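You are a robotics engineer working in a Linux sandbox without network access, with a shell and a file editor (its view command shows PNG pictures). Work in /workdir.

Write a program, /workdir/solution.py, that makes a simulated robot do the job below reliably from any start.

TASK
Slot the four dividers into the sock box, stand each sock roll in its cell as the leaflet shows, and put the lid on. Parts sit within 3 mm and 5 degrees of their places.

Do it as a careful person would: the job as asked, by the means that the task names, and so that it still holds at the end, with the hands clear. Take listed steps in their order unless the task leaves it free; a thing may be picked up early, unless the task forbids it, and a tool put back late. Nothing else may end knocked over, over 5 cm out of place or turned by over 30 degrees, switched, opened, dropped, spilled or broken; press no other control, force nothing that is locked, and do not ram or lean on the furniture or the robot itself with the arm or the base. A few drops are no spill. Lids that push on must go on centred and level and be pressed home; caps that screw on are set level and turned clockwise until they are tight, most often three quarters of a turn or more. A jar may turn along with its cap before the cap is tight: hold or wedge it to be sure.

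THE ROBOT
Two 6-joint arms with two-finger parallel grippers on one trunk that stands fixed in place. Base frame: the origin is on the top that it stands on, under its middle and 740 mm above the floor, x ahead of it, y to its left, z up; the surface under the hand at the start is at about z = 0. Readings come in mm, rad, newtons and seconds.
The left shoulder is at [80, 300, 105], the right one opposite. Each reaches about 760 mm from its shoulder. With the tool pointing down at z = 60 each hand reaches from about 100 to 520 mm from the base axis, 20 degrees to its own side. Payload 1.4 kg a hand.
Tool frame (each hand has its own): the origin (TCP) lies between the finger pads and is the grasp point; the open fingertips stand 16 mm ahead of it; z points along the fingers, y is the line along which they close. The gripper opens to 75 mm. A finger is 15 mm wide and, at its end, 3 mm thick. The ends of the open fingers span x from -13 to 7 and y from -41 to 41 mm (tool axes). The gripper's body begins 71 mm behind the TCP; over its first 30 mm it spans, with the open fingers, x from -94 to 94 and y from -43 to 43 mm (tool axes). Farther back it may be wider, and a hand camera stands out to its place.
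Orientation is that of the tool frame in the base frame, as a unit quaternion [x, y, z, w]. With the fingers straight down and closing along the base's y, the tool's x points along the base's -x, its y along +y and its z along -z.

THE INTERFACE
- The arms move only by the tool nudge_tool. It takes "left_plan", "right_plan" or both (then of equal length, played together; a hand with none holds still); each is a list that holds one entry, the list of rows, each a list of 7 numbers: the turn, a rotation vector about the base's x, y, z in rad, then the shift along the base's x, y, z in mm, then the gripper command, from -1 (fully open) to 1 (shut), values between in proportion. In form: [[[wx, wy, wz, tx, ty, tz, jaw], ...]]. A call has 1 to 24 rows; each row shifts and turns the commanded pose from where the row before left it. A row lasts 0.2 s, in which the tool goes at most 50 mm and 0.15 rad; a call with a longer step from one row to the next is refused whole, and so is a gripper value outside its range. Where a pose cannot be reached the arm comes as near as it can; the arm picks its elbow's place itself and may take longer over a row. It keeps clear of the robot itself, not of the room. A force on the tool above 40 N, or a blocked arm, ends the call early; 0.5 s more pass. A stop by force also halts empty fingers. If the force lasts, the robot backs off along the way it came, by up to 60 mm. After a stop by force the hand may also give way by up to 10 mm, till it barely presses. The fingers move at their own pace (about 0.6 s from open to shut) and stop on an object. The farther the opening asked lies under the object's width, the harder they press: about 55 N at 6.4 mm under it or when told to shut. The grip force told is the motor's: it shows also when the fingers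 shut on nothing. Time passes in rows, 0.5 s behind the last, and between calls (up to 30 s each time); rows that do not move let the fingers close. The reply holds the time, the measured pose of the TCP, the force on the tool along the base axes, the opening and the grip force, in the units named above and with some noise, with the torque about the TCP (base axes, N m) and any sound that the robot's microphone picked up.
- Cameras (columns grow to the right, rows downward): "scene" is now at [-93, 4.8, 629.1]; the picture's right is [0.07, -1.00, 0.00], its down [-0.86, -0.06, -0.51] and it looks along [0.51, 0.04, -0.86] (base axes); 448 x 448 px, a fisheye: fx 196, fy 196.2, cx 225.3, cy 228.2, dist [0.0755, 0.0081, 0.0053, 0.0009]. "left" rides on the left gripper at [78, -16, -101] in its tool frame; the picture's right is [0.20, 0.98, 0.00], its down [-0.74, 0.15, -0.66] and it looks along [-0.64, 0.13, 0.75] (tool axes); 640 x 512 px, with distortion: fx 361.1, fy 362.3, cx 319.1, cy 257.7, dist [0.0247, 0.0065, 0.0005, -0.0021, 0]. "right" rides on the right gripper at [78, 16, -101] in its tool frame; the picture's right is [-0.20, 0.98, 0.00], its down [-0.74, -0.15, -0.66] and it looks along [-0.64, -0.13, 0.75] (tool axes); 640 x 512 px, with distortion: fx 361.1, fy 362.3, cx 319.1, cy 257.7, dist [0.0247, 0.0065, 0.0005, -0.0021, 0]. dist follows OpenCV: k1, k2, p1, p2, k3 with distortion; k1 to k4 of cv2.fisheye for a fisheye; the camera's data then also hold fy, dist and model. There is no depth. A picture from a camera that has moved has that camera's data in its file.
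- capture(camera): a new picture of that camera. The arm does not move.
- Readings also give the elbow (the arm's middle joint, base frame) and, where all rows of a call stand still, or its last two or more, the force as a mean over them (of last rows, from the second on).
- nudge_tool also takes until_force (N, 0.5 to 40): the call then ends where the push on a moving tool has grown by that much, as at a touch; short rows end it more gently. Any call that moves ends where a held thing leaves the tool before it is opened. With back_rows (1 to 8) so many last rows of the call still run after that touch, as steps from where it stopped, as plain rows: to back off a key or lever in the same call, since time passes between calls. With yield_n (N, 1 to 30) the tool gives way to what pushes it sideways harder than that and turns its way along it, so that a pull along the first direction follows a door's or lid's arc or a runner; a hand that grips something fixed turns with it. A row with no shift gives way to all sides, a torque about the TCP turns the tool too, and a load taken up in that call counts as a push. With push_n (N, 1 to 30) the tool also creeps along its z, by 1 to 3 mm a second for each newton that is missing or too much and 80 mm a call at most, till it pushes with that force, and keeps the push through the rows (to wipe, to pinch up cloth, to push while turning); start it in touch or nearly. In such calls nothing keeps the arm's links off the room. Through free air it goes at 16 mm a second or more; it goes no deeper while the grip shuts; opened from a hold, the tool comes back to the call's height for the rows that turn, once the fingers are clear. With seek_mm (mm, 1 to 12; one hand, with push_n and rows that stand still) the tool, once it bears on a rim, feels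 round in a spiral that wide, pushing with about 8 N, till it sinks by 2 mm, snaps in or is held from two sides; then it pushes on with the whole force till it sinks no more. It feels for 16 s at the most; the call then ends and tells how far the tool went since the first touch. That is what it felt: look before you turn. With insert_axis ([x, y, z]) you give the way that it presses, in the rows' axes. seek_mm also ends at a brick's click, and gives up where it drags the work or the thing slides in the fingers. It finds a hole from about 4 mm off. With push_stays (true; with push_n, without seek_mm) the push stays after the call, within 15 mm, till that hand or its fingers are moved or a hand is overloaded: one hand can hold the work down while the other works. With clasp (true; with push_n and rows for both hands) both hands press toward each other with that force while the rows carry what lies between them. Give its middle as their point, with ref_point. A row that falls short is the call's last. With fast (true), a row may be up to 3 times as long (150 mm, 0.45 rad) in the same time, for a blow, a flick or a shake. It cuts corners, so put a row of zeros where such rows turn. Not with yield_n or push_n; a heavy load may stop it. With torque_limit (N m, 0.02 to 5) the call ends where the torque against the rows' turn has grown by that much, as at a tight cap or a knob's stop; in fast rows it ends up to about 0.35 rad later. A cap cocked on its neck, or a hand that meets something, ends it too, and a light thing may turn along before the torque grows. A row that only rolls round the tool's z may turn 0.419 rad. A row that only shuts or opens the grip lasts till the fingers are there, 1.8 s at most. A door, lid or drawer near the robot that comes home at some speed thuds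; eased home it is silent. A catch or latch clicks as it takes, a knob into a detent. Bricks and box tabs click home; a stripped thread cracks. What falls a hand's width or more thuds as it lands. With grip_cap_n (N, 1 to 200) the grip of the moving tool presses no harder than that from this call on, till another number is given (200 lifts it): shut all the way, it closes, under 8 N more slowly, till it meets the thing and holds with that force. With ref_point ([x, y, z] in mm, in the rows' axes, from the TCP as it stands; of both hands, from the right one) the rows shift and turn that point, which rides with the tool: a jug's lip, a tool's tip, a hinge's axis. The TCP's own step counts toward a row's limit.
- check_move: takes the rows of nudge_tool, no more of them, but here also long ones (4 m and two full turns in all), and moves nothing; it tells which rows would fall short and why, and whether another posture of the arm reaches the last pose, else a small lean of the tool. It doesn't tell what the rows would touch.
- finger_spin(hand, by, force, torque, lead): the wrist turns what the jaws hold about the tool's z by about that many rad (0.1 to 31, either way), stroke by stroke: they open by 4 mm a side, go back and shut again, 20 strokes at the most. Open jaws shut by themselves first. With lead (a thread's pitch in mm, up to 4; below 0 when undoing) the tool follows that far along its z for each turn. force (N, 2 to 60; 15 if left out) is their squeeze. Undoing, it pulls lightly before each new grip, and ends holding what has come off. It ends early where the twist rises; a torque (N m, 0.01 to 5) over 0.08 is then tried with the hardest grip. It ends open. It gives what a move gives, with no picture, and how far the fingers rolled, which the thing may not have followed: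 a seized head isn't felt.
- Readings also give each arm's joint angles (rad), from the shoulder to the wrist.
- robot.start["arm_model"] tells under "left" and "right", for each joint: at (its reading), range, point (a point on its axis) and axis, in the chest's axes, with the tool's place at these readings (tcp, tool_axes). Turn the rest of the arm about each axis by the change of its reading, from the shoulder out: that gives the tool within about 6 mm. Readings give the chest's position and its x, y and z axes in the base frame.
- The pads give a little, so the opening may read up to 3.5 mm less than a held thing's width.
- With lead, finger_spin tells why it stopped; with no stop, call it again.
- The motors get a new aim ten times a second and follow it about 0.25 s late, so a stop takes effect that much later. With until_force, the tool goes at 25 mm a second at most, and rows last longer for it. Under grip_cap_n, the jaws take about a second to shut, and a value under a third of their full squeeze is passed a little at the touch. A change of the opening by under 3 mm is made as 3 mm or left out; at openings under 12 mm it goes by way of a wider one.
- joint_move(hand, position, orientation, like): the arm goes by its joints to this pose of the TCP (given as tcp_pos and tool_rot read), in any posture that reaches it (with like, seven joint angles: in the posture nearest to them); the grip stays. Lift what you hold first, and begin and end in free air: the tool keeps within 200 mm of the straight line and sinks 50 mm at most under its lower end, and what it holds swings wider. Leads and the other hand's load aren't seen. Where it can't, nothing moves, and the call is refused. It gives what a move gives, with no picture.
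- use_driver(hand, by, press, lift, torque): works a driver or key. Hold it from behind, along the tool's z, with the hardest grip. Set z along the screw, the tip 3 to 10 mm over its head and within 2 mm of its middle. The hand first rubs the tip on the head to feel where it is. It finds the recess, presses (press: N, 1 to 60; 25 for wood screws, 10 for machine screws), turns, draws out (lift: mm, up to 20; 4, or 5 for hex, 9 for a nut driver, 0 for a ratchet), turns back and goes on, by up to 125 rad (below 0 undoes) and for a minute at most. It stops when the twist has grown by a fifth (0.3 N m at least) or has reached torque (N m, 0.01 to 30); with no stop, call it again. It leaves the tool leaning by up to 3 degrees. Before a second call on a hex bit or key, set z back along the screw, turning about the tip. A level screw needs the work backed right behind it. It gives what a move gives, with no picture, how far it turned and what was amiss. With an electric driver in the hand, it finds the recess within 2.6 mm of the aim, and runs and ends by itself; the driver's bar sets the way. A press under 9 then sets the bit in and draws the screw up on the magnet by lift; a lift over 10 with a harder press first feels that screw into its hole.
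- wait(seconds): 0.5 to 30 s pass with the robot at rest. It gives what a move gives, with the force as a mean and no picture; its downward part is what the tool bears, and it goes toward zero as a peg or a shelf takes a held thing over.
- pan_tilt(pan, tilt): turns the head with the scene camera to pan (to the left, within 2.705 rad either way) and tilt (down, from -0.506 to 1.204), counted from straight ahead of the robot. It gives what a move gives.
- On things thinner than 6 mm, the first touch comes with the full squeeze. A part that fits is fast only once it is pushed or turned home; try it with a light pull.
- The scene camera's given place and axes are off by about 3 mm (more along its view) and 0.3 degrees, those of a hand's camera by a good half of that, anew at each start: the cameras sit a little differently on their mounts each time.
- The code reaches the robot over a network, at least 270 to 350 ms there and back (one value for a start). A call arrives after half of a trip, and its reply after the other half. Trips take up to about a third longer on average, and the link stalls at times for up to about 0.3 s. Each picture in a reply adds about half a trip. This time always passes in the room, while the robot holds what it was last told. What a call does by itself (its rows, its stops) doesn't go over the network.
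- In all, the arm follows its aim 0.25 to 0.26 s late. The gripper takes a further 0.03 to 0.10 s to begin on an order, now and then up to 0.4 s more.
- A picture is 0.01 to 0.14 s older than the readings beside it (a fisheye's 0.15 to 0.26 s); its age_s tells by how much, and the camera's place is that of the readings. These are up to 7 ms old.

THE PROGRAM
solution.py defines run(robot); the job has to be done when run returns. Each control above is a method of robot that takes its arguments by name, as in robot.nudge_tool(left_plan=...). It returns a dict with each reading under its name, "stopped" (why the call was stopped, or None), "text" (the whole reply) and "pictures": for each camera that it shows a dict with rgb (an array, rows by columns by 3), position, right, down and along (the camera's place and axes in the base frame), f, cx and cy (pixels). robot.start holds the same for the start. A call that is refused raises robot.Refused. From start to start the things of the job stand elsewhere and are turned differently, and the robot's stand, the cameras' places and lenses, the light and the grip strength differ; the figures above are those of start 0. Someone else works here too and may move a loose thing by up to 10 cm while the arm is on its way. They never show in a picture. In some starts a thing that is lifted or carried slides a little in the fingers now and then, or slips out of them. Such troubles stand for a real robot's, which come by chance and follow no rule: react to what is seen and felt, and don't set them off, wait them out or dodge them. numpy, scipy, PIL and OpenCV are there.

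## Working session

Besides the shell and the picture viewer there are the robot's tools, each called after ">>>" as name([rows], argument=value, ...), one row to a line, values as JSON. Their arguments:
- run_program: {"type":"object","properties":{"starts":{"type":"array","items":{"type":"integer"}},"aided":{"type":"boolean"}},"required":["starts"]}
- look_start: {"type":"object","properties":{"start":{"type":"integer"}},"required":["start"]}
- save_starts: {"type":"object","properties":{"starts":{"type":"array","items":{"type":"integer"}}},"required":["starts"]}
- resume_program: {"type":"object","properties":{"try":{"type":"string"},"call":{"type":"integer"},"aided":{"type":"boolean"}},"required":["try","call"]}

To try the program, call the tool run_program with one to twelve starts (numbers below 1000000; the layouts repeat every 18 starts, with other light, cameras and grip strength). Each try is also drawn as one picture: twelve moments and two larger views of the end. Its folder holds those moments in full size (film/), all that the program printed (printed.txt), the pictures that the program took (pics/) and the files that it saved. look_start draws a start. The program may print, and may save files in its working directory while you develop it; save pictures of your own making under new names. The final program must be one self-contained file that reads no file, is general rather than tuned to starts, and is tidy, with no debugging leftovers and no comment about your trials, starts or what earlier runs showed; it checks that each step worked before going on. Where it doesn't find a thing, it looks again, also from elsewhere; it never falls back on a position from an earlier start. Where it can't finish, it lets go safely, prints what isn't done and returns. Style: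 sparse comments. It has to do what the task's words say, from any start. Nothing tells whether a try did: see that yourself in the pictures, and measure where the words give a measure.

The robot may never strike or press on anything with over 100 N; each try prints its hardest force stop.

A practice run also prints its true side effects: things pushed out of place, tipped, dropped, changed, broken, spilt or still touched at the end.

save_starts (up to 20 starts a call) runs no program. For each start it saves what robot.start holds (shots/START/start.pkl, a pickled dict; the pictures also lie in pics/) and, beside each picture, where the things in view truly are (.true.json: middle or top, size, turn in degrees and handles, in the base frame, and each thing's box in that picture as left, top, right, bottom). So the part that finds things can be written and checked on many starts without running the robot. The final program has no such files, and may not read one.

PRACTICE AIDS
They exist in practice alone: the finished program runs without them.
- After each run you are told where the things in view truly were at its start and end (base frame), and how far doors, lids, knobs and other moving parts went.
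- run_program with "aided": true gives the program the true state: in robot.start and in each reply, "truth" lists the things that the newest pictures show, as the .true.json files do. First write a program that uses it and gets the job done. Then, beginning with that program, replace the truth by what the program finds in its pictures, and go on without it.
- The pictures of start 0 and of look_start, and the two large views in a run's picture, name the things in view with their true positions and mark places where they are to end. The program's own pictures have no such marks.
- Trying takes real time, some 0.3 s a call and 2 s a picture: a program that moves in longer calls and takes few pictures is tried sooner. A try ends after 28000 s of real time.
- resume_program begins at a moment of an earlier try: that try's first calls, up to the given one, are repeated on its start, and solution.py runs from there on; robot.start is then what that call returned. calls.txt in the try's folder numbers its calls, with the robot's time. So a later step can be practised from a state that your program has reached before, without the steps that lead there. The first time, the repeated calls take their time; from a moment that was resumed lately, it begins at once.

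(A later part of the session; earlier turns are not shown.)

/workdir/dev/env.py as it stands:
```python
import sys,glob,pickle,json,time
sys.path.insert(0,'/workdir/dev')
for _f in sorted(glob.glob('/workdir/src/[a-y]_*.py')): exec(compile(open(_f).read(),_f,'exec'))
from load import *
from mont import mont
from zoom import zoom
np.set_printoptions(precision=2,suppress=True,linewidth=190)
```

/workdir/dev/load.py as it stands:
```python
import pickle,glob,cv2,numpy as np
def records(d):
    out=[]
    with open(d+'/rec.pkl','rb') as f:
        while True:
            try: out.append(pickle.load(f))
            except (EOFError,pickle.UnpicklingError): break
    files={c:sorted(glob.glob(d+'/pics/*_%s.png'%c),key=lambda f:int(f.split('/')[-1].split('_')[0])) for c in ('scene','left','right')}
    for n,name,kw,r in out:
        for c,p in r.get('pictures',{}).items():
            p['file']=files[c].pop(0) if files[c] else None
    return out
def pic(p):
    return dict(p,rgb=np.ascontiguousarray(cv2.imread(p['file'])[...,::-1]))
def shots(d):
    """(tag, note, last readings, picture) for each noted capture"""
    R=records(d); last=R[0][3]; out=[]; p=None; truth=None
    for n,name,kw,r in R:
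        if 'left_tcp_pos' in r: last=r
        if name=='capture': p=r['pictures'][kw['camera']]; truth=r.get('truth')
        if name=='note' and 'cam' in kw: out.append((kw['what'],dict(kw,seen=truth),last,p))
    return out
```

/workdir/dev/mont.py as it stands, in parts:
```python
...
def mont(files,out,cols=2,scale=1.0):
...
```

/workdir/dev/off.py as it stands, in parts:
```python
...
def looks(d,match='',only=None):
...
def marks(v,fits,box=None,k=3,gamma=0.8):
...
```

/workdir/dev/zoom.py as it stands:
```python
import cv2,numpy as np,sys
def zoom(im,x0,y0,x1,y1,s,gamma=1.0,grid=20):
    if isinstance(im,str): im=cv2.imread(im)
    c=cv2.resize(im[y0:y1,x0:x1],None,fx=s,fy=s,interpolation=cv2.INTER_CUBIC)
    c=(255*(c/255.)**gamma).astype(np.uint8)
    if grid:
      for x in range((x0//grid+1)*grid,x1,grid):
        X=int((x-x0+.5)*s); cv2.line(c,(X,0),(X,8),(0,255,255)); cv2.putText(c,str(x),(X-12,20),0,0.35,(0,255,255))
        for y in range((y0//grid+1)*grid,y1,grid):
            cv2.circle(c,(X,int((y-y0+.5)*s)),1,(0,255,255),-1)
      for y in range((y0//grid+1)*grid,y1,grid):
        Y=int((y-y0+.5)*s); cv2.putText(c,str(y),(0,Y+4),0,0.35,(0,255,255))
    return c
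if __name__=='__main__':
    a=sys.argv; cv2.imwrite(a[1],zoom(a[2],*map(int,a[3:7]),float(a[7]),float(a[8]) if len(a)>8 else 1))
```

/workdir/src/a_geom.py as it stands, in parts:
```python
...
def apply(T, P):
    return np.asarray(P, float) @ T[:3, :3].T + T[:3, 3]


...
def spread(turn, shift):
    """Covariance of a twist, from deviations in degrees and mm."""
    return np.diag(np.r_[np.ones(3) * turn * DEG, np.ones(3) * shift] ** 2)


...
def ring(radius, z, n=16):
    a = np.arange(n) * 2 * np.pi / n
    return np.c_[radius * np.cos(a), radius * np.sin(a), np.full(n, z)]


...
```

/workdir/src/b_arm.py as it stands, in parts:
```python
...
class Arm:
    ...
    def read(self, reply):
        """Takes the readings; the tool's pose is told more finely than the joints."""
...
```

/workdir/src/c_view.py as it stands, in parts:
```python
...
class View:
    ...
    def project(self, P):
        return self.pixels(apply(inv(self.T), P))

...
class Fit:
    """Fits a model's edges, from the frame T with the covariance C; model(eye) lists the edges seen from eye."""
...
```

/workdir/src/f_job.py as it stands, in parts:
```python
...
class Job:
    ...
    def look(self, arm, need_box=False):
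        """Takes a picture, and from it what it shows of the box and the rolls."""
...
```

```bash
cd /workdir && cat src/e_things.py src/z_run.py; cat dev/dbg.py dev/r1.py dev/off.py; cat dev/t34.py dev/t50.py dev/t54.py
```

```text
# ---------------------------------------------------------------- the parts

PAD = frame([2, 0, -5])  # the tool's frame from the middle of its pads


def border(T, bar, height):
    """The four sides of a frame as big as the box."""
    return [block(T @ frame(u * (a - bar / 2)), np.abs(u * bar / 2 + t * b)[:2], height) for u, t, a, b in sides(BOX)]


class Part:
    """A part at the frame T. Once it is in the box, seat is the frame in the box's at which it belongs."""
    lift, symmetry = 90, 2

    def __init__(self, name, T):
        self.name, self.T, self.seat, self.checked = name, T, None, False

    def __str__(self):
        return f'{self.name} {type(self).__name__.lower()}'

    def turned(self, T):
        return [T @ upright([0, 0, 0], 2 * np.pi * k / self.symmetry) for k in range(self.symmetry)]


class Divider(Part):
    width, opening, leans = 4.0, 15.0, range(0, 31, 5)

    def __init__(self, kind, T):
        super().__init__(kind, T)
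        self.half, self.edges = LENGTH[kind] / 2, divider_edges(kind)
        self.balls = np.c_[grid(np.linspace(3 - self.half, self.half - 3, 15), [0], [3, TALL - 3]), np.full(30, 3)]

    def solids(self):
        return [block(self.T, [self.half, self.width / 2], TALL)]

    def grasps(self, lean, final):
        """Costs and frames of the tool. For the final move, the camera has to see the end behind the fingers."""
        ends = (60, 48, 42, 36) if final else self.half + np.array([0, -30, 30])
        return [(abs(end - ends[0]) / 5, upright([0, 0, 0], yaw) @ tool_at([end - self.half, 0, TALL - 14], 0, lean) @ PAD)
                for yaw in (0, np.pi) for end in ends]


class Roll(Part):
    width, opening, leans, symmetry = 2 * ROLL_R, 62.0, range(0, 56, 5), 24
    balls = np.r_[np.c_[ring(ROLL_R - 4, 4, 8), np.full(8, 4)], [[0, 0, ROLL_H / 2, ROLL_R]]]
    tones, score = (), 0.0

    def solids(self):
        return [block(self.T, [0, 0], ROLL_H, ROLL_R)]

    def grasps(self, lean, final):
        return [(cost, tool_at([0, 0, ROLL_H - depth], yaw, lean) @ PAD) for cost, depth in ((0, 15), (20, 6)) for yaw in np.arange(0, 360, 15) * DEG]


class Lid(Part):
    width, opening, leans, lift = 2 * KNOB_R, 54.0, range(0, 46, 5), 30
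    balls = np.c_[outline(BOX - 5, 5, 25), np.full(len(outline(BOX - 5, 5, 25)), 6)]
    edges = staticmethod(lid_edges)

    def solids(self):
        return [block(self.T, BOX, LID_TOP), block(self.T, [0, 0], KNOB_TOP, KNOB_R)]

    def grasps(self, lean, final):
        return [(0, tool_at([0, 0, KNOB_TOP - 6], yaw, lean) @ PAD) for yaw in np.arange(0, 360, 10) * DEG]


def run(robot):
    job = Job(robot)
    if job.attempt(job.read_leaflet):
        rolls = [(Roll, name, cell) for name, cell in zip(job.plan, CELLS)]
        for step in SLOTS + rolls + rolls + [COVER]:
            if not job.attempt(job.assemble, *step) and (job.left.held or not job.seated(step[2])):
                break
    for arm in job.arms:
        job.withdraw(arm)
    undone = [str(kind(name, place)) for kind, name, place in SLOTS + [(Roll, *r) for r in zip(job.plan or SOCKS, CELLS)] + [COVER]
              if not (job.seated(place) and job.seated(place).checked)]
    print('Not done: ' + ', '.join(undone) if undone else 'The box is filled and shut.')


import sys as _sys, copy as _copy, traceback as _tb
np.set_printoptions(precision=1, suppress=True, linewidth=220)
_os.makedirs('dbg', exist_ok=True)
_LOG = open('log.txt', 'w')
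def log(*a):
    print(*a, file=_LOG); _LOG.flush()
def _where(k=2):
    f, out = _sys._getframe(k), []
    while f is not None:
        if f.f_code.co_name in ('slot', 'slotted', 'stands', 'cover', 'covers', 'take', 'calibrate', 'read_leaflet', 'find_dividers', 'find_rolls', 'carry', 'drag', 'pick_lid', 'recover', 'lift', 'grasp', 'relay', 'withdraw', 'rescue'): out.append('%s:%d' % (f.f_code.co_name, f.f_lineno))
        f = f.f_back
    return '/'.join(out[::-1])
def _dump(job, name, light=False, **extra):
    def plain(o, drop=()): return {k: v for k, v in o.__dict__.items() if k not in ('robot', 'edges', 'kin', 'held', 'arms', 'parts', 'left', 'right', 'fixtures', 'fix', 'stand') + drop}
    S = dict(job=plain(job, ('top', 'hints', 'unseen') if light else ()), things=[(type(t).__name__, plain(t)) for t in job.parts], fixtures=[s.__dict__ for s in job.fixtures],
             arms=[(plain(a, ('reply',) if light else ()), a.kin.__dict__, job.parts.index(a.held) if a.held in job.parts else None) for a in job.arms], **extra)
    try: _pickle.dump(S, open(name, 'wb'))
    except Exception as e: log('DUMP FAILED', e)
def _restore(name, robot):
    S = _pickle.load(open(name, 'rb'))
    def make(c, d):
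        o = c.__new__(c); o.__dict__.update(d); return o
    job = make(Job, S['job']); job.robot = robot; job.fixtures = [make(Solid, d) for d in S['fixtures']]
    job.parts = [make(globals()[c], d) for c, d in S['things']]
    for t in job.parts:
        if isinstance(t, Divider): t.edges = Divider(t.name, t.T).edges
    job.arms = []
    for d, k, h in S['arms']:
        a = make(Arm, d); a.kin = make(Kinematics, k); a.robot = robot; a.stand = [post(a.kin.base, 60, 130), block(frame(a.kin.base - Y * 50 * a.side), [42, 58], 45)]; a.held = None if h is None else job.parts[h]; job.arms.append(a)
    job.left, job.right = job.arms
    return job, S
_views = []
_U = np.array([DEG] * 3 + [1] * 3)
def _draw():
    while _views:
        n, tag, v = _views.pop(0)
        im = (255 * (np.clip(v.rgb[..., ::-1], 0, 255) / 255) ** 0.8).astype(np.uint8).copy()
        for k, f in enumerate(getattr(v, 'fits', [])):
            if hasattr(f, 'uv'):
                for u, hh, vv in zip(f.uv, f.hit, f.free):
                    if vv: cv2.circle(im, tuple(int(x) for x in u.round()), 1, ((0, 255, 0) if f.model is box_edges else (255, 255, 0)) if hh else (0, 0, 255), -1)
        for r in getattr(v, 'rolls', []): cv2.circle(im, tuple(int(x) for x in v.project(r.T[:3, 3] + Z * ROLL_H)), 3, (255, 0, 255), -1)
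        cv2.putText(im, '%d %s' % (n, tag), (5, 500), 0, 0.6, (255, 255, 255), 2)
        cv2.imwrite('dbg/%03d.jpg' % n, im)
_fit = Fit.__init__
def _dbg_fit(f, view, model, *a, **k):
    _fit(f, view, model, *a, **k); f.model = model
    view.__dict__.setdefault('fits', []).append(f)
    if model is not box_edges and not view.fisheye:
        log('     fit %s: hits %d share %.2f strain %.1f d' % (_where(), f.hits, f.share, f.strain), getattr(f, 'd', np.zeros(6)) / _U, 'sd', np.sqrt(np.diag(f.C)) / _U)
Fit.__init__ = _dbg_fit
_look, _alook = Job.look, Arm.look
def _dbg_alook(self, *a):
    self._v = v = _alook(self, *a); return v
def _dbg_look(self, arm, *a, **k):
    _draw()
    n, tag = self.robot._n + 1, _where()
    _dump(self, 'dbg/%03d.pkl' % n, True, tag=tag, hand=arm.name)
    before = arm.pose()
    Arm.look = _dbg_alook
    try: return _look(self, arm, *a, **k)
    finally:
        v = arm.__dict__.pop('_v', None)
        if v:
            _views.append((n, tag, v)); f = (getattr(v, 'fits', None) or [None])[0]
            log('%3d %-5s %-30s' % (n, arm.name, tag), 'box %s hits %3d share %.2f strain %4.1f' % ('ok' if f.good else '--', f.hits, f.share, f.strain) if f else '', 'moved', (arm.pose() - before)[:3, 3], 'tcp', arm.pose()[:3, 3], 'w %.1f' % arm.width, 'rolls', len(self.loose(Roll)))
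Job.look = _dbg_look
_settle = Arm.settle
def _dbg_settle(self, goal, *a, **k):
    n = self.robot._n; e0 = untwist(inv(self.pose()) @ goal)
    _settle(self, goal, *a, **k)
    log('     settle %s calls %d from' % (_where(), self.robot._n - n), e0 / _U, 'to', untwist(inv(self.pose()) @ goal) / _U, 'F', self.force)
Arm.settle = _dbg_settle
_glide = Arm.glide
def _dbg_glide(self, goal, *a, **k):
    _glide(self, goal, *a, **k)
    log('     glide %d %s z %.1f left' % (self.robot._n, _where(), goal[2, 3]), untwist(inv(self.pose()) @ goal) / _U, 'F', self.force)
Arm.glide = _dbg_glide
_sink = Arm.sink
def _dbg_sink(self, *a, **k):
    r = _sink(self, *a, **k); log('     sink %s left %.1f' % (_where(), r), 'F', self.force); return r
Arm.sink = _dbg_sink
_choose = Job.choose
def _dbg_choose(self, arm, thing, *a, **k):
    t0 = _time.process_time(); r = _choose(self, arm, thing, *a, **k)
    if r[1] is None: log('     choose', arm.name, thing, thing.T[:3, 3], 'none')
    else:
        def yl(T): return '(yaw %.0f lean %.0f)' % (np.arctan2(-T[0, 1], T[1, 1]) / DEG, np.arccos(np.clip(-T[2, 2], -1, 1)) / DEG)
        log('     choose', arm.name, thing, thing.T[:3, 3], 'cost %.0f' % r[0], r[1][:3, 3], yl(thing.T @ r[1]), yl(r[2] @ r[1]), 't %.1f' % (_time.process_time() - t0))
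    return r
Job.choose = _dbg_choose
def _wrap_check(name):
    f = getattr(Job, name)
    def g(self, arm, part):
        r = f(self, arm, part); e = untwist(inv(self.box @ part.seat) @ part.T) / _U
        log('CHECK', self.robot._n, part, r, (part.T - self.box @ part.seat)[:3, 3], e[:3]); return r
    setattr(Job, name, g)
for _n in ('slotted', 'stands', 'covers'): _wrap_check(_n)
_complain = Job.complain
def _dbg_complain(self, t):
    _complain(self, t); _draw(); _dump(self, 'dbg/trouble_%03d.pkl_' % self.robot._n)
    log('TROUBLE', self.robot._n, repr(t), '/'.join('%s:%d' % (f.name, f.lineno) for f in _tb.extract_tb(t.__traceback__) if 'dbg' not in f.name))
Job.complain = _dbg_complain
def checkpoint(job, step):
    _draw(); _dump(job, 'cp_%03d.pkl' % job.robot._n, step=step); log('CHECKPOINT call', job.robot._n, 'step', step, 'cpu %.0f' % _time.process_time())
_search = Arm.search
def _dbg_search(self, a, b, free):
    t0 = _time.process_time()
    try: r = None; r = _search(self, a, b, free); return r
    finally: log('SEARCH', _where(), self.name, a, b, 'vias', r and len(r), 'cpu %.1f' % (_time.process_time() - t0))
Arm.search = _dbg_search

def run(robot):
    robot = Recorder(robot)
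    opt = eval(open('/workdir/dev/opt.txt').read())
    if opt.get('resume'):
        job, S = _restore(opt['resume'], robot); first = S['step']
        for a in job.arms: a.read(robot.start)
    else: job, first = Job(robot), -1
    if first >= 0 or job.attempt(job.read_leaflet):
        log(job.plan)
        rolls = [(Roll, name, cell) for name, cell in zip(job.plan, CELLS)]
        for k, step in enumerate(SLOTS + rolls + rolls + [COVER]):
            if k >= first and k in opt.get('steps', range(99)):
                checkpoint(job, k)
                if not job.attempt(job.assemble, *step) and (job.left.held or not job.seated(step[2])): log('GIVEN UP'); print('GIVEN UP', k); break
    checkpoint(job, 99)
    for arm in job.arms: job.withdraw(arm)
    print('checked', sum(p.checked for p in job.parts), 'calls', robot._n); _draw()
"""Offline access to the looks of a run."""
exec(open('/workdir/dev/env.py').read())
import os
_src=open('/workdir/dev/dbg.py').read(); _pickle=pickle
exec(_src[_src.index('def _restore'):_src.index('_views = []')])
class Rb:
    def __init__(s,p): s.p=p
    def capture(s,camera): return dict(pictures={camera:pic(s.p)})
def looks(d,match='',only=None):
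    R={n:r for n,name,kw,r in records(d) if name=='capture'}
    cp=sorted(glob.glob(d+'/cp_*.pkl'))
    full=pickle.load(open(cp[0],'rb'))['job'] if cp else {}
    for f in sorted(glob.glob(d+'/dbg/[0-9]*.pkl'),key=lambda f:int(os.path.basename(f)[:-4])):
        n=int(os.path.basename(f)[:-4]); S=pickle.load(open(f,'rb'))
        if match in S['tag'] and n in R and (only is None or n in only):
            p=R[n]['pictures'][S['hand']]
            job,S=_restore(f,Rb(p))
            for k in ('top','hints','unseen'):
                if k in full: setattr(job,k,full[k].copy())
            job.truth=R[n].get('truth'); job.file=p['file']
            yield n,S['tag'],job,[a for a in job.arms if a.name==S['hand']][0]
def marks(v,fits,box=None,k=3,gamma=0.8):
    im=(255*(np.clip(v.rgb[...,::-1],0,255)/255)**gamma).astype(np.uint8).copy()
    x0,y0,x1,y1=box or (0,0,640,512); im=cv2.resize(im[y0:y1,x0:x1],None,fx=k,fy=k,interpolation=cv2.INTER_CUBIC)
    for f in fits:
        if hasattr(f,'uv'):
            for u,hh,vv in zip(f.uv,f.hit,f.free):
                cv2.circle(im,tuple(int(x) for x in ((u-[x0,y0]+.5)*k-.5).round()),1,((255,255,0) if hh else (0,0,255)) if vv else (255,0,0),-1)
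    return im
exec(open('/workdir/dev/env.py').read())
d=sys.argv[1]; lo,hi=int(sys.argv[2]),int(sys.argv[3]); key=sys.argv[4]
for n,name,kw,r in records(d):
    if lo<=n<=hi and 'truth' in r:
        print(n,name[:5],'tcp',np.round(r.get('left_tcp_pos',[0]),0),'w',r.get('left_width'),'F',r.get('left_wrist_force'),[(t['centre'],t['yaw'],t['tilt'],t['foot_top_z']) for t in r['truth'] if key in t['name']])
import sys,pickle,numpy as np
d,lo,hi=sys.argv[1],int(sys.argv[2]),int(sys.argv[3]); name=sys.argv[4] if len(sys.argv)>4 else None
f=open(d+'/rec.pkl','rb')
while True:
    try: n,nm,kw,r=pickle.load(f)
    except EOFError: break
    if lo<=n<=hi and nm!='note':
        rows=(kw.get('left_plan') or kw.get('right_plan') or [[]])[0]
        print(n,nm,'rows',len(rows),np.round(np.sum(rows,0),2) if rows else kw)
        print('   ',r.get('text','')[:int(sys.argv[5]) if len(sys.argv)>5 else 700].replace('\n',' | '))
        for t in r.get('truth') or []:
            if name and name in t.get('name',''): print('      ',{k:v for k,v in t.items() if k in('name','middle','turn','tilt','size')})
import sys,re,glob,numpy as np
sys.path.insert(0,'/workdir/dev')
from load import records
for d in sys.argv[1:]:
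    L=[l for l in open(d+'/log.txt') if 'glide' in l and ('cover:' in l or 'press' in l)]
    ns=[int(l.split()[1]) for l in L]
    if not ns: continue
    R={n:r for n,nm,kw,r in records(d) if nm!='note'}
    s=''
    for l,n in zip(L,ns):
        t=[t for t in R[n].get('truth') or [] if 'lid' in t['name']]
        z=t[0]['foot_top_z'] if t else None
        F=R[n]['left_wrist_force']
        if z and z[0]<81: s+=' %d-%d:%.0f'%(z[0],z[1],F[2])+('(%.0f)'%np.hypot(F[0],F[1]) if np.hypot(F[0],F[1])>9 else '')
    print(d[-2:],s)
```

```bash
cd /workdir && grep -n "cover\|CHECK.*lid\|TROUBLE" runs/030_start53/log.txt | grep -v glide | head -50; ls runs/030_start53/dbg | tail -60 | tr '\n' ' '
```

```text
315:TROUBLE 462 Trouble('the yellow roll is not where it was') attempt:1524/assemble:1491/take:1208/locate:1190
382:558 left  cover:1459                     box ok hits 116 share 0.97 strain  0.5 moved [-0.2 -0.4 -0.4] tcp [315.4 276.  143.8] w 27.0 rolls 0
383:     fit cover:1459: hits 98 share 0.96 strain 1.1 d [-0.2 -0.2 -0.7 -3.4 -1.4  1. ] sd [0.2 0.2 0.5 2.3 2.1 0.8]
385:560 left  cover:1461                     box ok hits 111 share 0.96 strain  0.9 moved [ 0.1 -0.4  0. ] tcp [318.8 277.3 138.9] w 27.0 rolls 0
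387:562 left  cover:1463                     box -- hits   0 share 0.00 strain  0.0 moved [0.  0.1 0.1] tcp [319.8 278.8 122.6] w 27.0 rolls 0
388:     fit cover:1463: hits 94 share 0.92 strain 0.1 d [-0.  -0.  -0.1 -0.5 -0.1  0.1] sd [0.1 0.2 0.4 1.5 1.4 0.5]
389:     settle cover:1464 calls 6 from [ 0.1 -0.6 -0.4  0.3 -1.2  5. ] to [-0.1  0.  -0.2  0.3  0.2 -0.1] F [ 2.2 -0.6  1. ]
395:     sink cover:1465 left 3.1 F [-1.6 -1.  12.7]
407:     sink cover:1468 left -1.0 F [-8.1 -6.3 25.9]
408:589 left  covers:1473                     moved [0.1 0.4 0.2] tcp [228.  274.2 213.6] w 75.1 rolls 0
409:     fit covers:1473: hits 236 share 0.87 strain 5.1 d [-0.  -1.6  0.9  6.6  2.1  3.3] sd [0.1 0.1 0.1 0.1 0.1 0.1]
410:CHECK 589 box lid False [6.6 2.1 3.3] [-0.  -1.6  0.9]
414:603 left  cover:1459                     box ok hits 114 share 0.99 strain  0.5 moved [-0.3  0.5 -0.2] tcp [314.3 277.1 139.5] w 27.0 rolls 0
415:     fit cover:1459: hits 90 share 0.92 strain 1.1 d [-0.  -0.3 -1.  -3.1 -1.5  0.8] sd [0.2 0.2 0.5 2.5 2.2 0.8]
417:605 left  cover:1461                     box ok hits 107 share 0.96 strain  2.1 moved [ 0.2 -0.8  0.1] tcp [319.8 276.2 135. ] w 27.0 rolls 0
419:607 left  cover:1463                     box -- hits   0 share 0.00 strain  0.0 moved [0.  0.1 0. ] tcp [319.3 277.7 119.8] w 27.0 rolls 0
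420:     fit cover:1463: hits 93 share 0.95 strain 0.2 d [-0.1 -0.1 -0.3 -0.8  0.2  0.2] sd [0.1 0.2 0.4 1.5 1.4 0.5]
421:     settle cover:1464 calls 7 from [-0.3 -0.1 -0.3  0.9 -0.6  5.2] to [ 0.1 -0.   0.  -0.1  0.2  0.2] F [-4.1  1.2 -5.3]
427:     sink cover:1465 left 3.4 F [-7.3  1.9  3.5]
440:     sink cover:1468 left -0.9 F [-10.2  -0.6  24.1]
441:636 left  covers:1473                     moved [0.1 0.2 0.1] tcp [228.2 274.3 213.5] w 75.1 rolls 0
442:     fit covers:1473: hits 237 share 0.87 strain 6.0 d [-0.1 -1.6  0.5  7.9  0.1  3.6] sd [0.1 0.1 0.1 0.1 0.1 0.1]
443:CHECK 636 box lid False [7.9 0.2 3.6] [-0.1 -1.6  0.5]
447:651 left  cover:1459                     box ok hits 114 share 0.98 strain  0.5 moved [-0.3  0.1 -0.5] tcp [313.6 276.9 140.2] w 27.0 rolls 0
448:     fit cover:1459: hits 93 share 0.92 strain 1.0 d [-0.1 -0.3 -0.6 -3.4 -1.5  0.7] sd [0.2 0.2 0.5 2.5 2.1 0.8]
450:653 left  cover:1461                     box ok hits 107 share 0.96 strain  2.3 moved [ 0.2 -0.8  0.1] tcp [320.2 277.5 136.8] w 27.0 rolls 0
452:655 left  cover:1463                     box -- hits   0 share 0.00 strain  0.0 moved [0.  0.1 0.1] tcp [320.2 277.8 119.6] w 27.0 rolls 0
453:     fit cover:1463: hits 96 share 0.95 strain 0.1 d [-0.  -0.1 -0.2 -0.5  0.   0.1] sd [0.1 0.2 0.4 1.5 1.4 0.5]
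454:     settle cover:1464 calls 5 from [-0.1 -0.3 -0.1  0.9 -0.2  4.3] to [ 0.  -0.1 -0.1  0.2  0.  -0.5] F [-2.5  0.1 -2.2]
460:     sink cover:1465 left 3.2 F [-0.4 -2.6 10.3]
473:     sink cover:1468 left -1.4 F [-7.9 -4.  25.8]
474:682 left  covers:1473                     moved [0.  0.3 0.2] tcp [225.7 275.9 214.1] w 75.1 rolls 0
475:     fit covers:1473: hits 241 share 0.87 strain 6.0 d [-0.1 -1.6  0.6  8.   1.   3.3] sd [0.1 0.1 0.1 0.1 0.1 0.1]
476:CHECK 682 box lid False [8.  1.  3.3] [-0.1 -1.6  0.6]
480:697 left  cover:1459                     box ok hits 116 share 0.99 strain  0.4 moved [-0.2 -0.1 -0.4] tcp [316.1 276.3 141.7] w 27.0 rolls 0
481:     fit cover:1459: hits 94 share 0.93 strain 1.3 d [-0.  -0.4 -0.8 -3.7 -1.3  0.8] sd [0.2 0.2 0.5 2.3 2.1 0.8]
483:699 left  cover:1461                     box ok hits 109 share 0.96 strain  1.8 moved [ 0.2 -0.6  0.2] tcp [321.7 277.7 136.9] w 27.0 rolls 0
485:701 left  cover:1463                     box -- hits   0 share 0.00 strain  0.0 moved [0.  0.1 0.1] tcp [321.5 278.5 121.4] w 27.0 rolls 0
486:     fit cover:1463: hits 94 share 0.94 strain 0.2 d [-0.  -0.1 -0.2 -0.7 -0.1  0.2] sd [0.1 0.2 0.4 1.5 1.4 0.5]
487:     settle cover:1464 calls 2 from [-0.1 -0.1 -0.1  2.3 -0.7  5. ] to [ 0.1 -0.1  0.1  0.  -0.2 -0.3] F [-0.4  0.3  0. ]
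493:     sink cover:1465 left 3.6 F [-0.2 -0.3 10.2]
506:     sink cover:1468 left -1.2 F [-11.8  -1.3  26.1]
507:725 left  covers:1473                     moved [-0.   0.4  0.1] tcp [228.2 274.4 212.7] w 75.1 rolls 0
508:     fit covers:1473: hits 238 share 0.87 strain 7.3 d [-0.2 -1.6  1.1  8.9  0.7  3.4] sd [0.1 0.1 0.1 0.1 0.1 0.1]
509:CHECK 725 box lid False [8.9 0.8 3.4] [-0.2 -1.6  1.1]
513:739 left  cover:1459                     box ok hits 115 share 0.97 strain  0.5 moved [-0.2  0.5 -0.2] tcp [314.4 278.1 141.9] w 27.0 rolls 0
514:     fit cover:1459: hits 96 share 0.95 strain 1.5 d [ 0.  -0.4 -0.7 -4.  -1.5  1. ] sd [0.2 0.2 0.5 2.4 2.1 0.8]
516:741 left  cover:1461                     box ok hits 103 share 0.92 strain  2.0 moved [-0.  -0.7 -0.3] tcp [320.5 277.  135.4] w 27.0 rolls 0
518:743 left  cover:1463                     box -- hits   0 share 0.00 strain  0.0 moved [0.1 0.1 0.1] tcp [320.9 278.3 119.9] w 27.0 rolls 0
519:     fit cover:1463: hits 96 share 0.95 strain 0.1 d [-0.  -0.  -0.2 -0.4  0.   0.1] sd [0.1 0.2 0.4 1.5 1.4 0.5]
655.jpg 655.pkl 682.jpg 682.pkl 697.jpg 697.pkl 699.jpg 699.pkl 701.jpg 701.pkl 725.jpg 725.pkl 739.jpg 739.pkl 741.jpg 741.pkl 743.jpg 743.pkl 773.jpg 773.pkl 789.jpg 789.pkl 791.jpg 791.pkl 793.jpg 793.pkl 821.jpg 821.pkl 833.jpg 833.pkl 835.jpg 835.pkl 837.jpg 837.pkl 866.jpg 866.pkl 886.jpg 886.pkl 888.jpg 888.pkl 890.jpg 890.pkl 914.jpg 914.pkl 927.jpg 927.pkl 929.jpg 929.pkl 931.jpg 931.pkl 961.jpg 961.pkl 974.jpg 974.pkl 976.jpg 976.pkl 978.jpg 978.pkl trouble_462.pkl_ trouble_876.pkl_ 
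```

```bash
cd /workdir && cat dev/mont.py; python3 dev/mont.py /tmp/m.jpg 2 runs/030_start53/dbg/{558,560,562,589}.jpg; python3 dev/t34.py runs/030_start53 545 590 lid
```

```text
import cv2,glob,numpy as np,sys
def mont(files,out,cols=2,scale=1.0):
    ims=[cv2.imread(x) if isinstance(x,str) else x for x in files]
    H=max(i.shape[0] for i in ims); W=max(i.shape[1] for i in ims)
    o=[]
    for f,i in zip(files,ims):
        c=np.zeros((H,W,3),np.uint8); c[:i.shape[0],:i.shape[1]]=i
        c=cv2.resize(c,None,fx=scale,fy=scale,interpolation=cv2.INTER_AREA if scale<1 else cv2.INTER_CUBIC)
        if isinstance(f,str): cv2.putText(c,f.split('/')[-1][:-4],(3,c.shape[0]-5),0,0.45,(0,255,255),1)
        o.append(c)
    while len(o)%cols: o.append(np.zeros_like(o[0]))
    cv2.imwrite(out,np.vstack([np.hstack(o[i:i+cols]) for i in range(0,len(o),cols)]))
if __name__=='__main__':
    mont(sys.argv[4:],sys.argv[1],int(sys.argv[2]),float(sys.argv[3]))
545 nudge tcp [480. 698.  73.] w 54.0 F [-11.1, -9.7, -2.1] [([490.0, 688.0, 18.0], -83.0, 0, [0.0, 35.0])]
546 nudge tcp [479. 696.  69.] w 54.0 F [-3.3, -1.6, -0.8] [([490.0, 688.0, 18.0], -83.0, 0, [0.0, 35.0])]
547 nudge tcp [479. 696.  69.] w 54.0 F [8.5, 8.7, 2.1] [([490.0, 688.0, 18.0], -83.0, 0, [0.0, 35.0])]
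548 nudge tcp [479. 698.  40.] w 54.0 F [8.8, 8.5, 1.5] [([490.0, 688.0, 18.0], -83.0, 0, [0.0, 35.0])]
549 nudge tcp [480. 697.  39.] w 54.0 F [0.1, 0.6, -2.1] [([490.0, 688.0, 18.0], -83.0, 0, [0.0, 35.0])]
550 nudge tcp [481. 698.  42.] w 54.0 F [10.3, 10.0, 0.8] [([490.0, 688.0, 18.0], -83.0, 0, [0.0, 35.0])]
551 nudge tcp [481. 699.  44.] w 54.0 F [2.6, 1.6, 1.5] [([490.0, 688.0, 18.0], -83.0, 0, [0.0, 35.0])]
552 nudge tcp [478. 697.  39.] w 54.0 F [6.0, 4.8, 1.2] [([490.0, 688.0, 18.0], -83.0, 0, [0.0, 35.0])]
553 nudge tcp [480. 698.  43.] w 54.0 F [-10.4, -9.0, -0.9] [([490.0, 688.0, 18.0], -83.0, 0, [0.0, 35.0])]
554 nudge tcp [480. 698.  44.] w 54.0 F [-6.2, -6.3, -1.7] [([490.0, 688.0, 18.0], -83.0, 0, [0.0, 35.0])]
555 nudge tcp [480. 699.  45.] w 27.0 F [-1.0, -1.5, 0.0] [([490.0, 688.0, 18.0], -83.0, 0, [0.0, 35.0])]
556 nudge tcp [472. 690. 144.] w 27.0 F [-6.0, -6.3, -4.6] [([479.0, 672.0, 111.0], -84.0, 1, [90.0, 133.0])]
557 nudge tcp [319. 276. 148.] w 27.0 F [4.0, -0.4, 1.7] [([322.0, 279.0, 125.0], -91.0, 1, [105.0, 144.0])]
558 captu tcp [0] w None F None [([322.0, 279.0, 125.0], -91.0, 1, [105.0, 144.0])]
559 nudge tcp [322. 277. 144.] w 27.0 F [0.2, 0.1, 1.6] [([325.0, 280.0, 120.0], -90.0, 1, [101.0, 140.0])]
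560 captu tcp [0] w None F None [([325.0, 280.0, 120.0], -90.0, 1, [101.0, 140.0])]
561 nudge tcp [324. 279. 127.] w 27.0 F [0.3, 0.5, 0.6] [([326.0, 281.0, 104.0], -90.0, 1, [84.0, 124.0])]
562 captu tcp [0] w None F None [([326.0, 281.0, 104.0], -90.0, 1, [84.0, 124.0])]
563 nudge tcp [324. 278. 123.] w 27.0 F [0.1, -0.6, 0.9] [([327.0, 281.0, 100.0], -90.0, 1, [80.0, 119.0])]
564 nudge tcp [325. 277. 123.] w 27.0 F [-2.0, 0.9, -2.6] [([328.0, 281.0, 100.0], -89.0, 1, [81.0, 119.0])]
565 nudge tcp [325. 279. 123.] w 27.0 F [0.2, -1.1, -0.9] [([328.0, 281.0, 100.0], -89.0, 1, [81.0, 118.0])]
566 nudge tcp [325. 279. 123.] w 27.0 F [0.7, -0.8, -1.1] [([328.0, 281.0, 100.0], -89.0, 1, [81.0, 118.0])]
567 nudge tcp [325. 279. 123.] w 27.0 F [0.4, -0.7, -0.9] [([328.0, 281.0, 100.0], -89.0, 1, [81.0, 118.0])]
568 nudge tcp [326. 278. 123.] w 27.0 F [2.2, -0.6, 1.0] [([329.0, 281.0, 99.0], -89.0, 0, [81.0, 118.0])]
569 nudge tcp [326. 279. 121.] w 27.0 F [2.3, -2.0, 1.3] [([329.0, 281.0, 98.0], -89.0, 0, [80.0, 116.0])]
570 nudge tcp [327. 278. 119.] w 27.0 F [0.2, 1.0, 5.4] [([330.0, 281.0, 96.0], -89.0, 1, [77.0, 115.0])]
571 nudge tcp [327. 278. 119.] w 27.0 F [-5.0, 1.9, -0.5] [([330.0, 281.0, 96.0], -89.0, 1, [77.0, 115.0])]
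572 nudge tcp [327. 278. 117.] w 27.0 F [0.8, -0.4, 10.6] [([330.0, 281.0, 95.0], -89.0, 2, [74.0, 115.0])]
573 nudge tcp [327. 278. 117.] w 27.0 F [-1.6, -1.0, 12.7] [([330.0, 281.0, 95.0], -89.0, 2, [74.0, 115.0])]
574 nudge tcp [327. 279. 115.] w 27.0 F [-7.9, -2.8, 13.6] [([330.0, 281.0, 95.0], -89.0, 2, [74.0, 115.0])]
575 nudge tcp [327. 279. 116.] w 27.0 F [-6.1, -8.1, 17.3] [([330.0, 281.0, 95.0], -89.0, 2, [74.0, 115.0])]
576 nudge tcp [327. 280. 117.] w 27.0 F [-1.2, -5.6, 10.1] [([330.0, 281.0, 95.0], -89.0, 2, [74.0, 115.0])]
577 nudge tcp [326. 277. 116.] w 27.0 F [-6.8, 3.9, 9.0] [([330.0, 281.0, 95.0], -89.0, 2, [74.0, 115.0])]
578 nudge tcp [327. 277. 117.] w 27.0 F [-6.5, 3.8, 3.8] [([330.0, 281.0, 95.0], -89.0, 2, [74.0, 115.0])]
579 nudge tcp [327. 277. 117.] w 27.0 F [-6.7, 4.1, 6.0] [([330.0, 281.0, 95.0], -89.0, 2, [74.0, 115.0])]
580 nudge tcp [328. 279. 116.] w 27.0 F [-9.1, -5.4, 13.4] [([330.0, 281.0, 95.0], -89.0, 2, [74.0, 115.0])]
581 nudge tcp [327. 278. 117.] w 27.0 F [-0.9, -4.0, 12.1] [([330.0, 281.0, 95.0], -89.0, 2, [74.0, 115.0])]
582 nudge tcp [327. 278. 116.] w 27.0 F [-4.1, -3.3, 18.2] [([331.0, 281.0, 95.0], -90.0, 2, [74.0, 115.0])]
583 nudge tcp [327. 279. 114.] w 27.0 F [-6.2, -2.3, 19.4] [([331.0, 281.0, 95.0], -90.0, 2, [74.0, 115.0])]
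584 nudge tcp [327. 279. 113.] w 27.0 F [-8.1, -6.3, 25.9] [([331.0, 281.0, 95.0], -90.0, 2, [74.0, 115.0])]
585 nudge tcp [328. 279. 117.] w 27.0 F [-9.0, -1.2, 8.9] [([331.0, 281.0, 95.0], -90.0, 2, [74.0, 115.0])]
586 nudge tcp [328. 280. 114.] w 37.1 F [0.8, -0.6, 2.9] [([331.0, 281.0, 95.0], -90.0, 2, [74.0, 115.0])]
587 nudge tcp [328. 279. 116.] w 37.1 F [-3.1, 1.7, -3.8] [([331.0, 281.0, 95.0], -90.0, 2, [74.0, 115.0])]
588 nudge tcp [233. 274. 216.] w 75.1 F [0.7, -1.3, -1.6] [([331.0, 281.0, 95.0], -90.0, 2, [74.0, 115.0])]
589 captu tcp [0] w None F None [([331.0, 281.0, 95.0], -90.0, 2, [74.0, 115.0])]
590 nudge tcp [306. 268. 175.] w 75.1 F [-0.1, 2.1, 3.2] [([331.0, 281.0, 95.0], -90.0, 2, [74.0, 115.0])]Traceback (most recent call last):
  File "/workdir/dev/mont.py", line 14, in <module>
    mont(sys.argv[4:],sys.argv[1],int(sys.argv[2]),float(sys.argv[3]))
                                                   ~~~~~^^^^^^^^^^^^^
ValueError: could not convert string to float: 'runs/030_start53/dbg/558.jpg'
```

```bash
cd /workdir && python3 dev/mont.py /tmp/m.jpg 2 1 runs/030_start53/dbg/{558,560,562,589}.jpg
```

```text
(no output)
```

View /tmp/m.jpg

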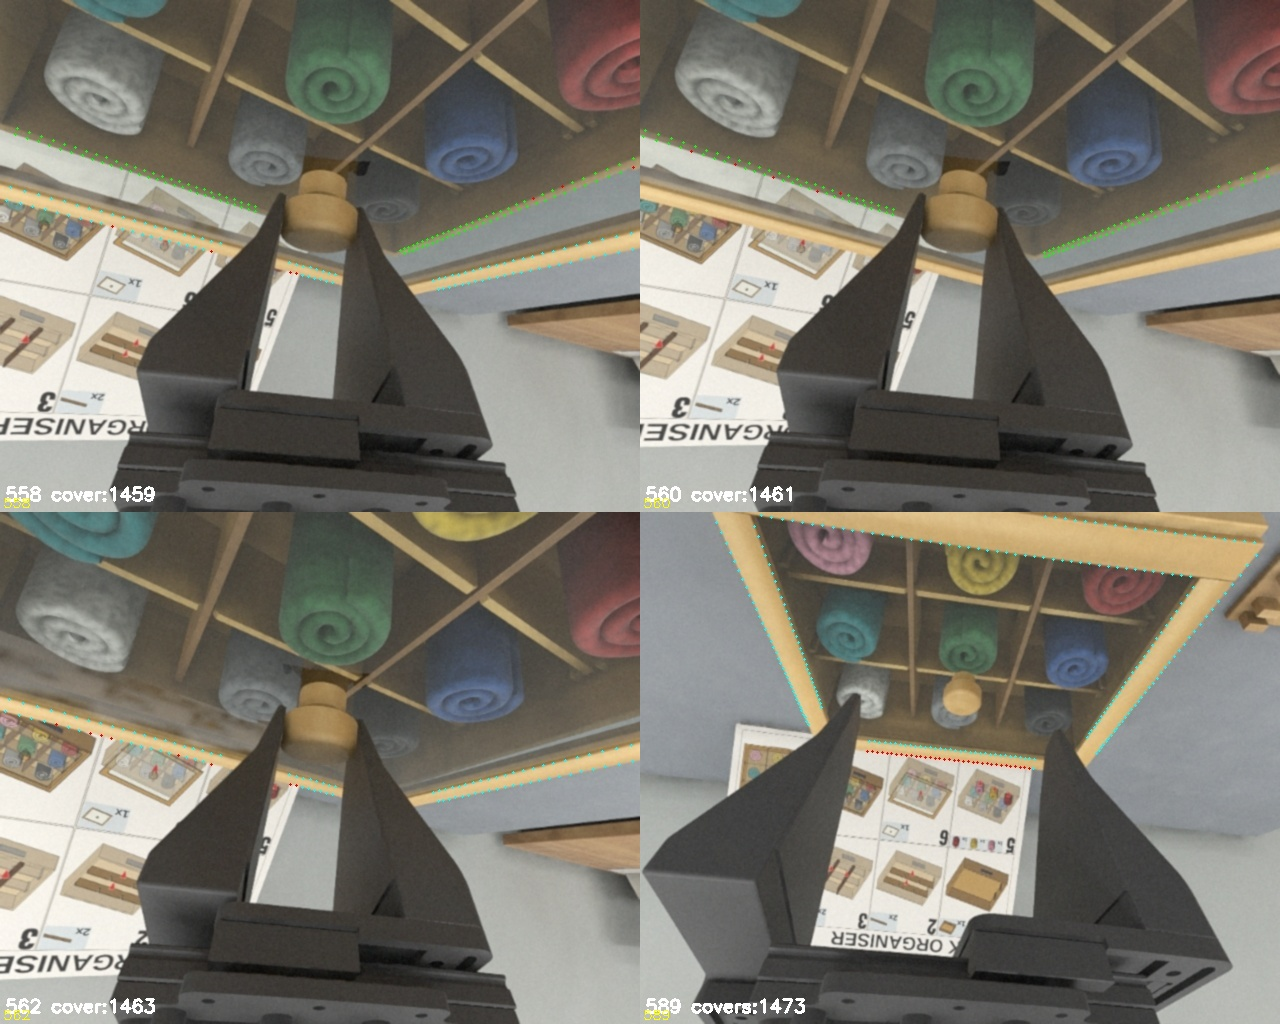

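```bash
cd /workdir && cat dev/env.py | head -30; cat > dev/t60.py <<'E'
exec(open('/workdir/dev/off.py').read())
from mont import mont
ims=[]
for d,tag in (('runs/030_start53','take'),('runs/030_start51','take'),('runs/030_start53','cover:'),('runs/030_start51','cover:')):
    L=[x for x in looks(d,tag)]
    n,t,job,arm=L[-1] if tag=='take' else L[0]
    v=job.look(arm); v.free=v.bare
    lid=[p for p in job.parts if isinstance(p,Lid)][0]
    T=Fit(v,lid_edges,lid.T,spread([.4,.4,2],[8,8,3]),40).T if tag=='take' else lid.T
    c=v.project(apply(T,[0,0,25])).astype(int); box=(c[0]-70,c[1]-70,c[0]+70,c[1]+70); k=4
    im=marks(v,[],box,k)
    for r,z,col in ((14,35,(0,255,0)),(14,23,(255,0,0)),(9,11,(0,0,255))):
        for u in v.project(apply(T,ring(r,z,40))): cv2.circle(im,tuple(int(x) for x in ((u-box[:2]+.5)*k-.5).round()),1,col,-1)
    ims.append(im)
mont(ims,'/tmp/m.jpg',2)
E
python3 dev/t60.py
```

```text
import sys,glob,pickle,json,time
sys.path.insert(0,'/workdir/dev')
for _f in sorted(glob.glob('/workdir/src/[a-y]_*.py')): exec(compile(open(_f).read(),_f,'exec'))
from load import *
from mont import mont
from zoom import zoom
np.set_printoptions(precision=2,suppress=True,linewidth=190)
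```

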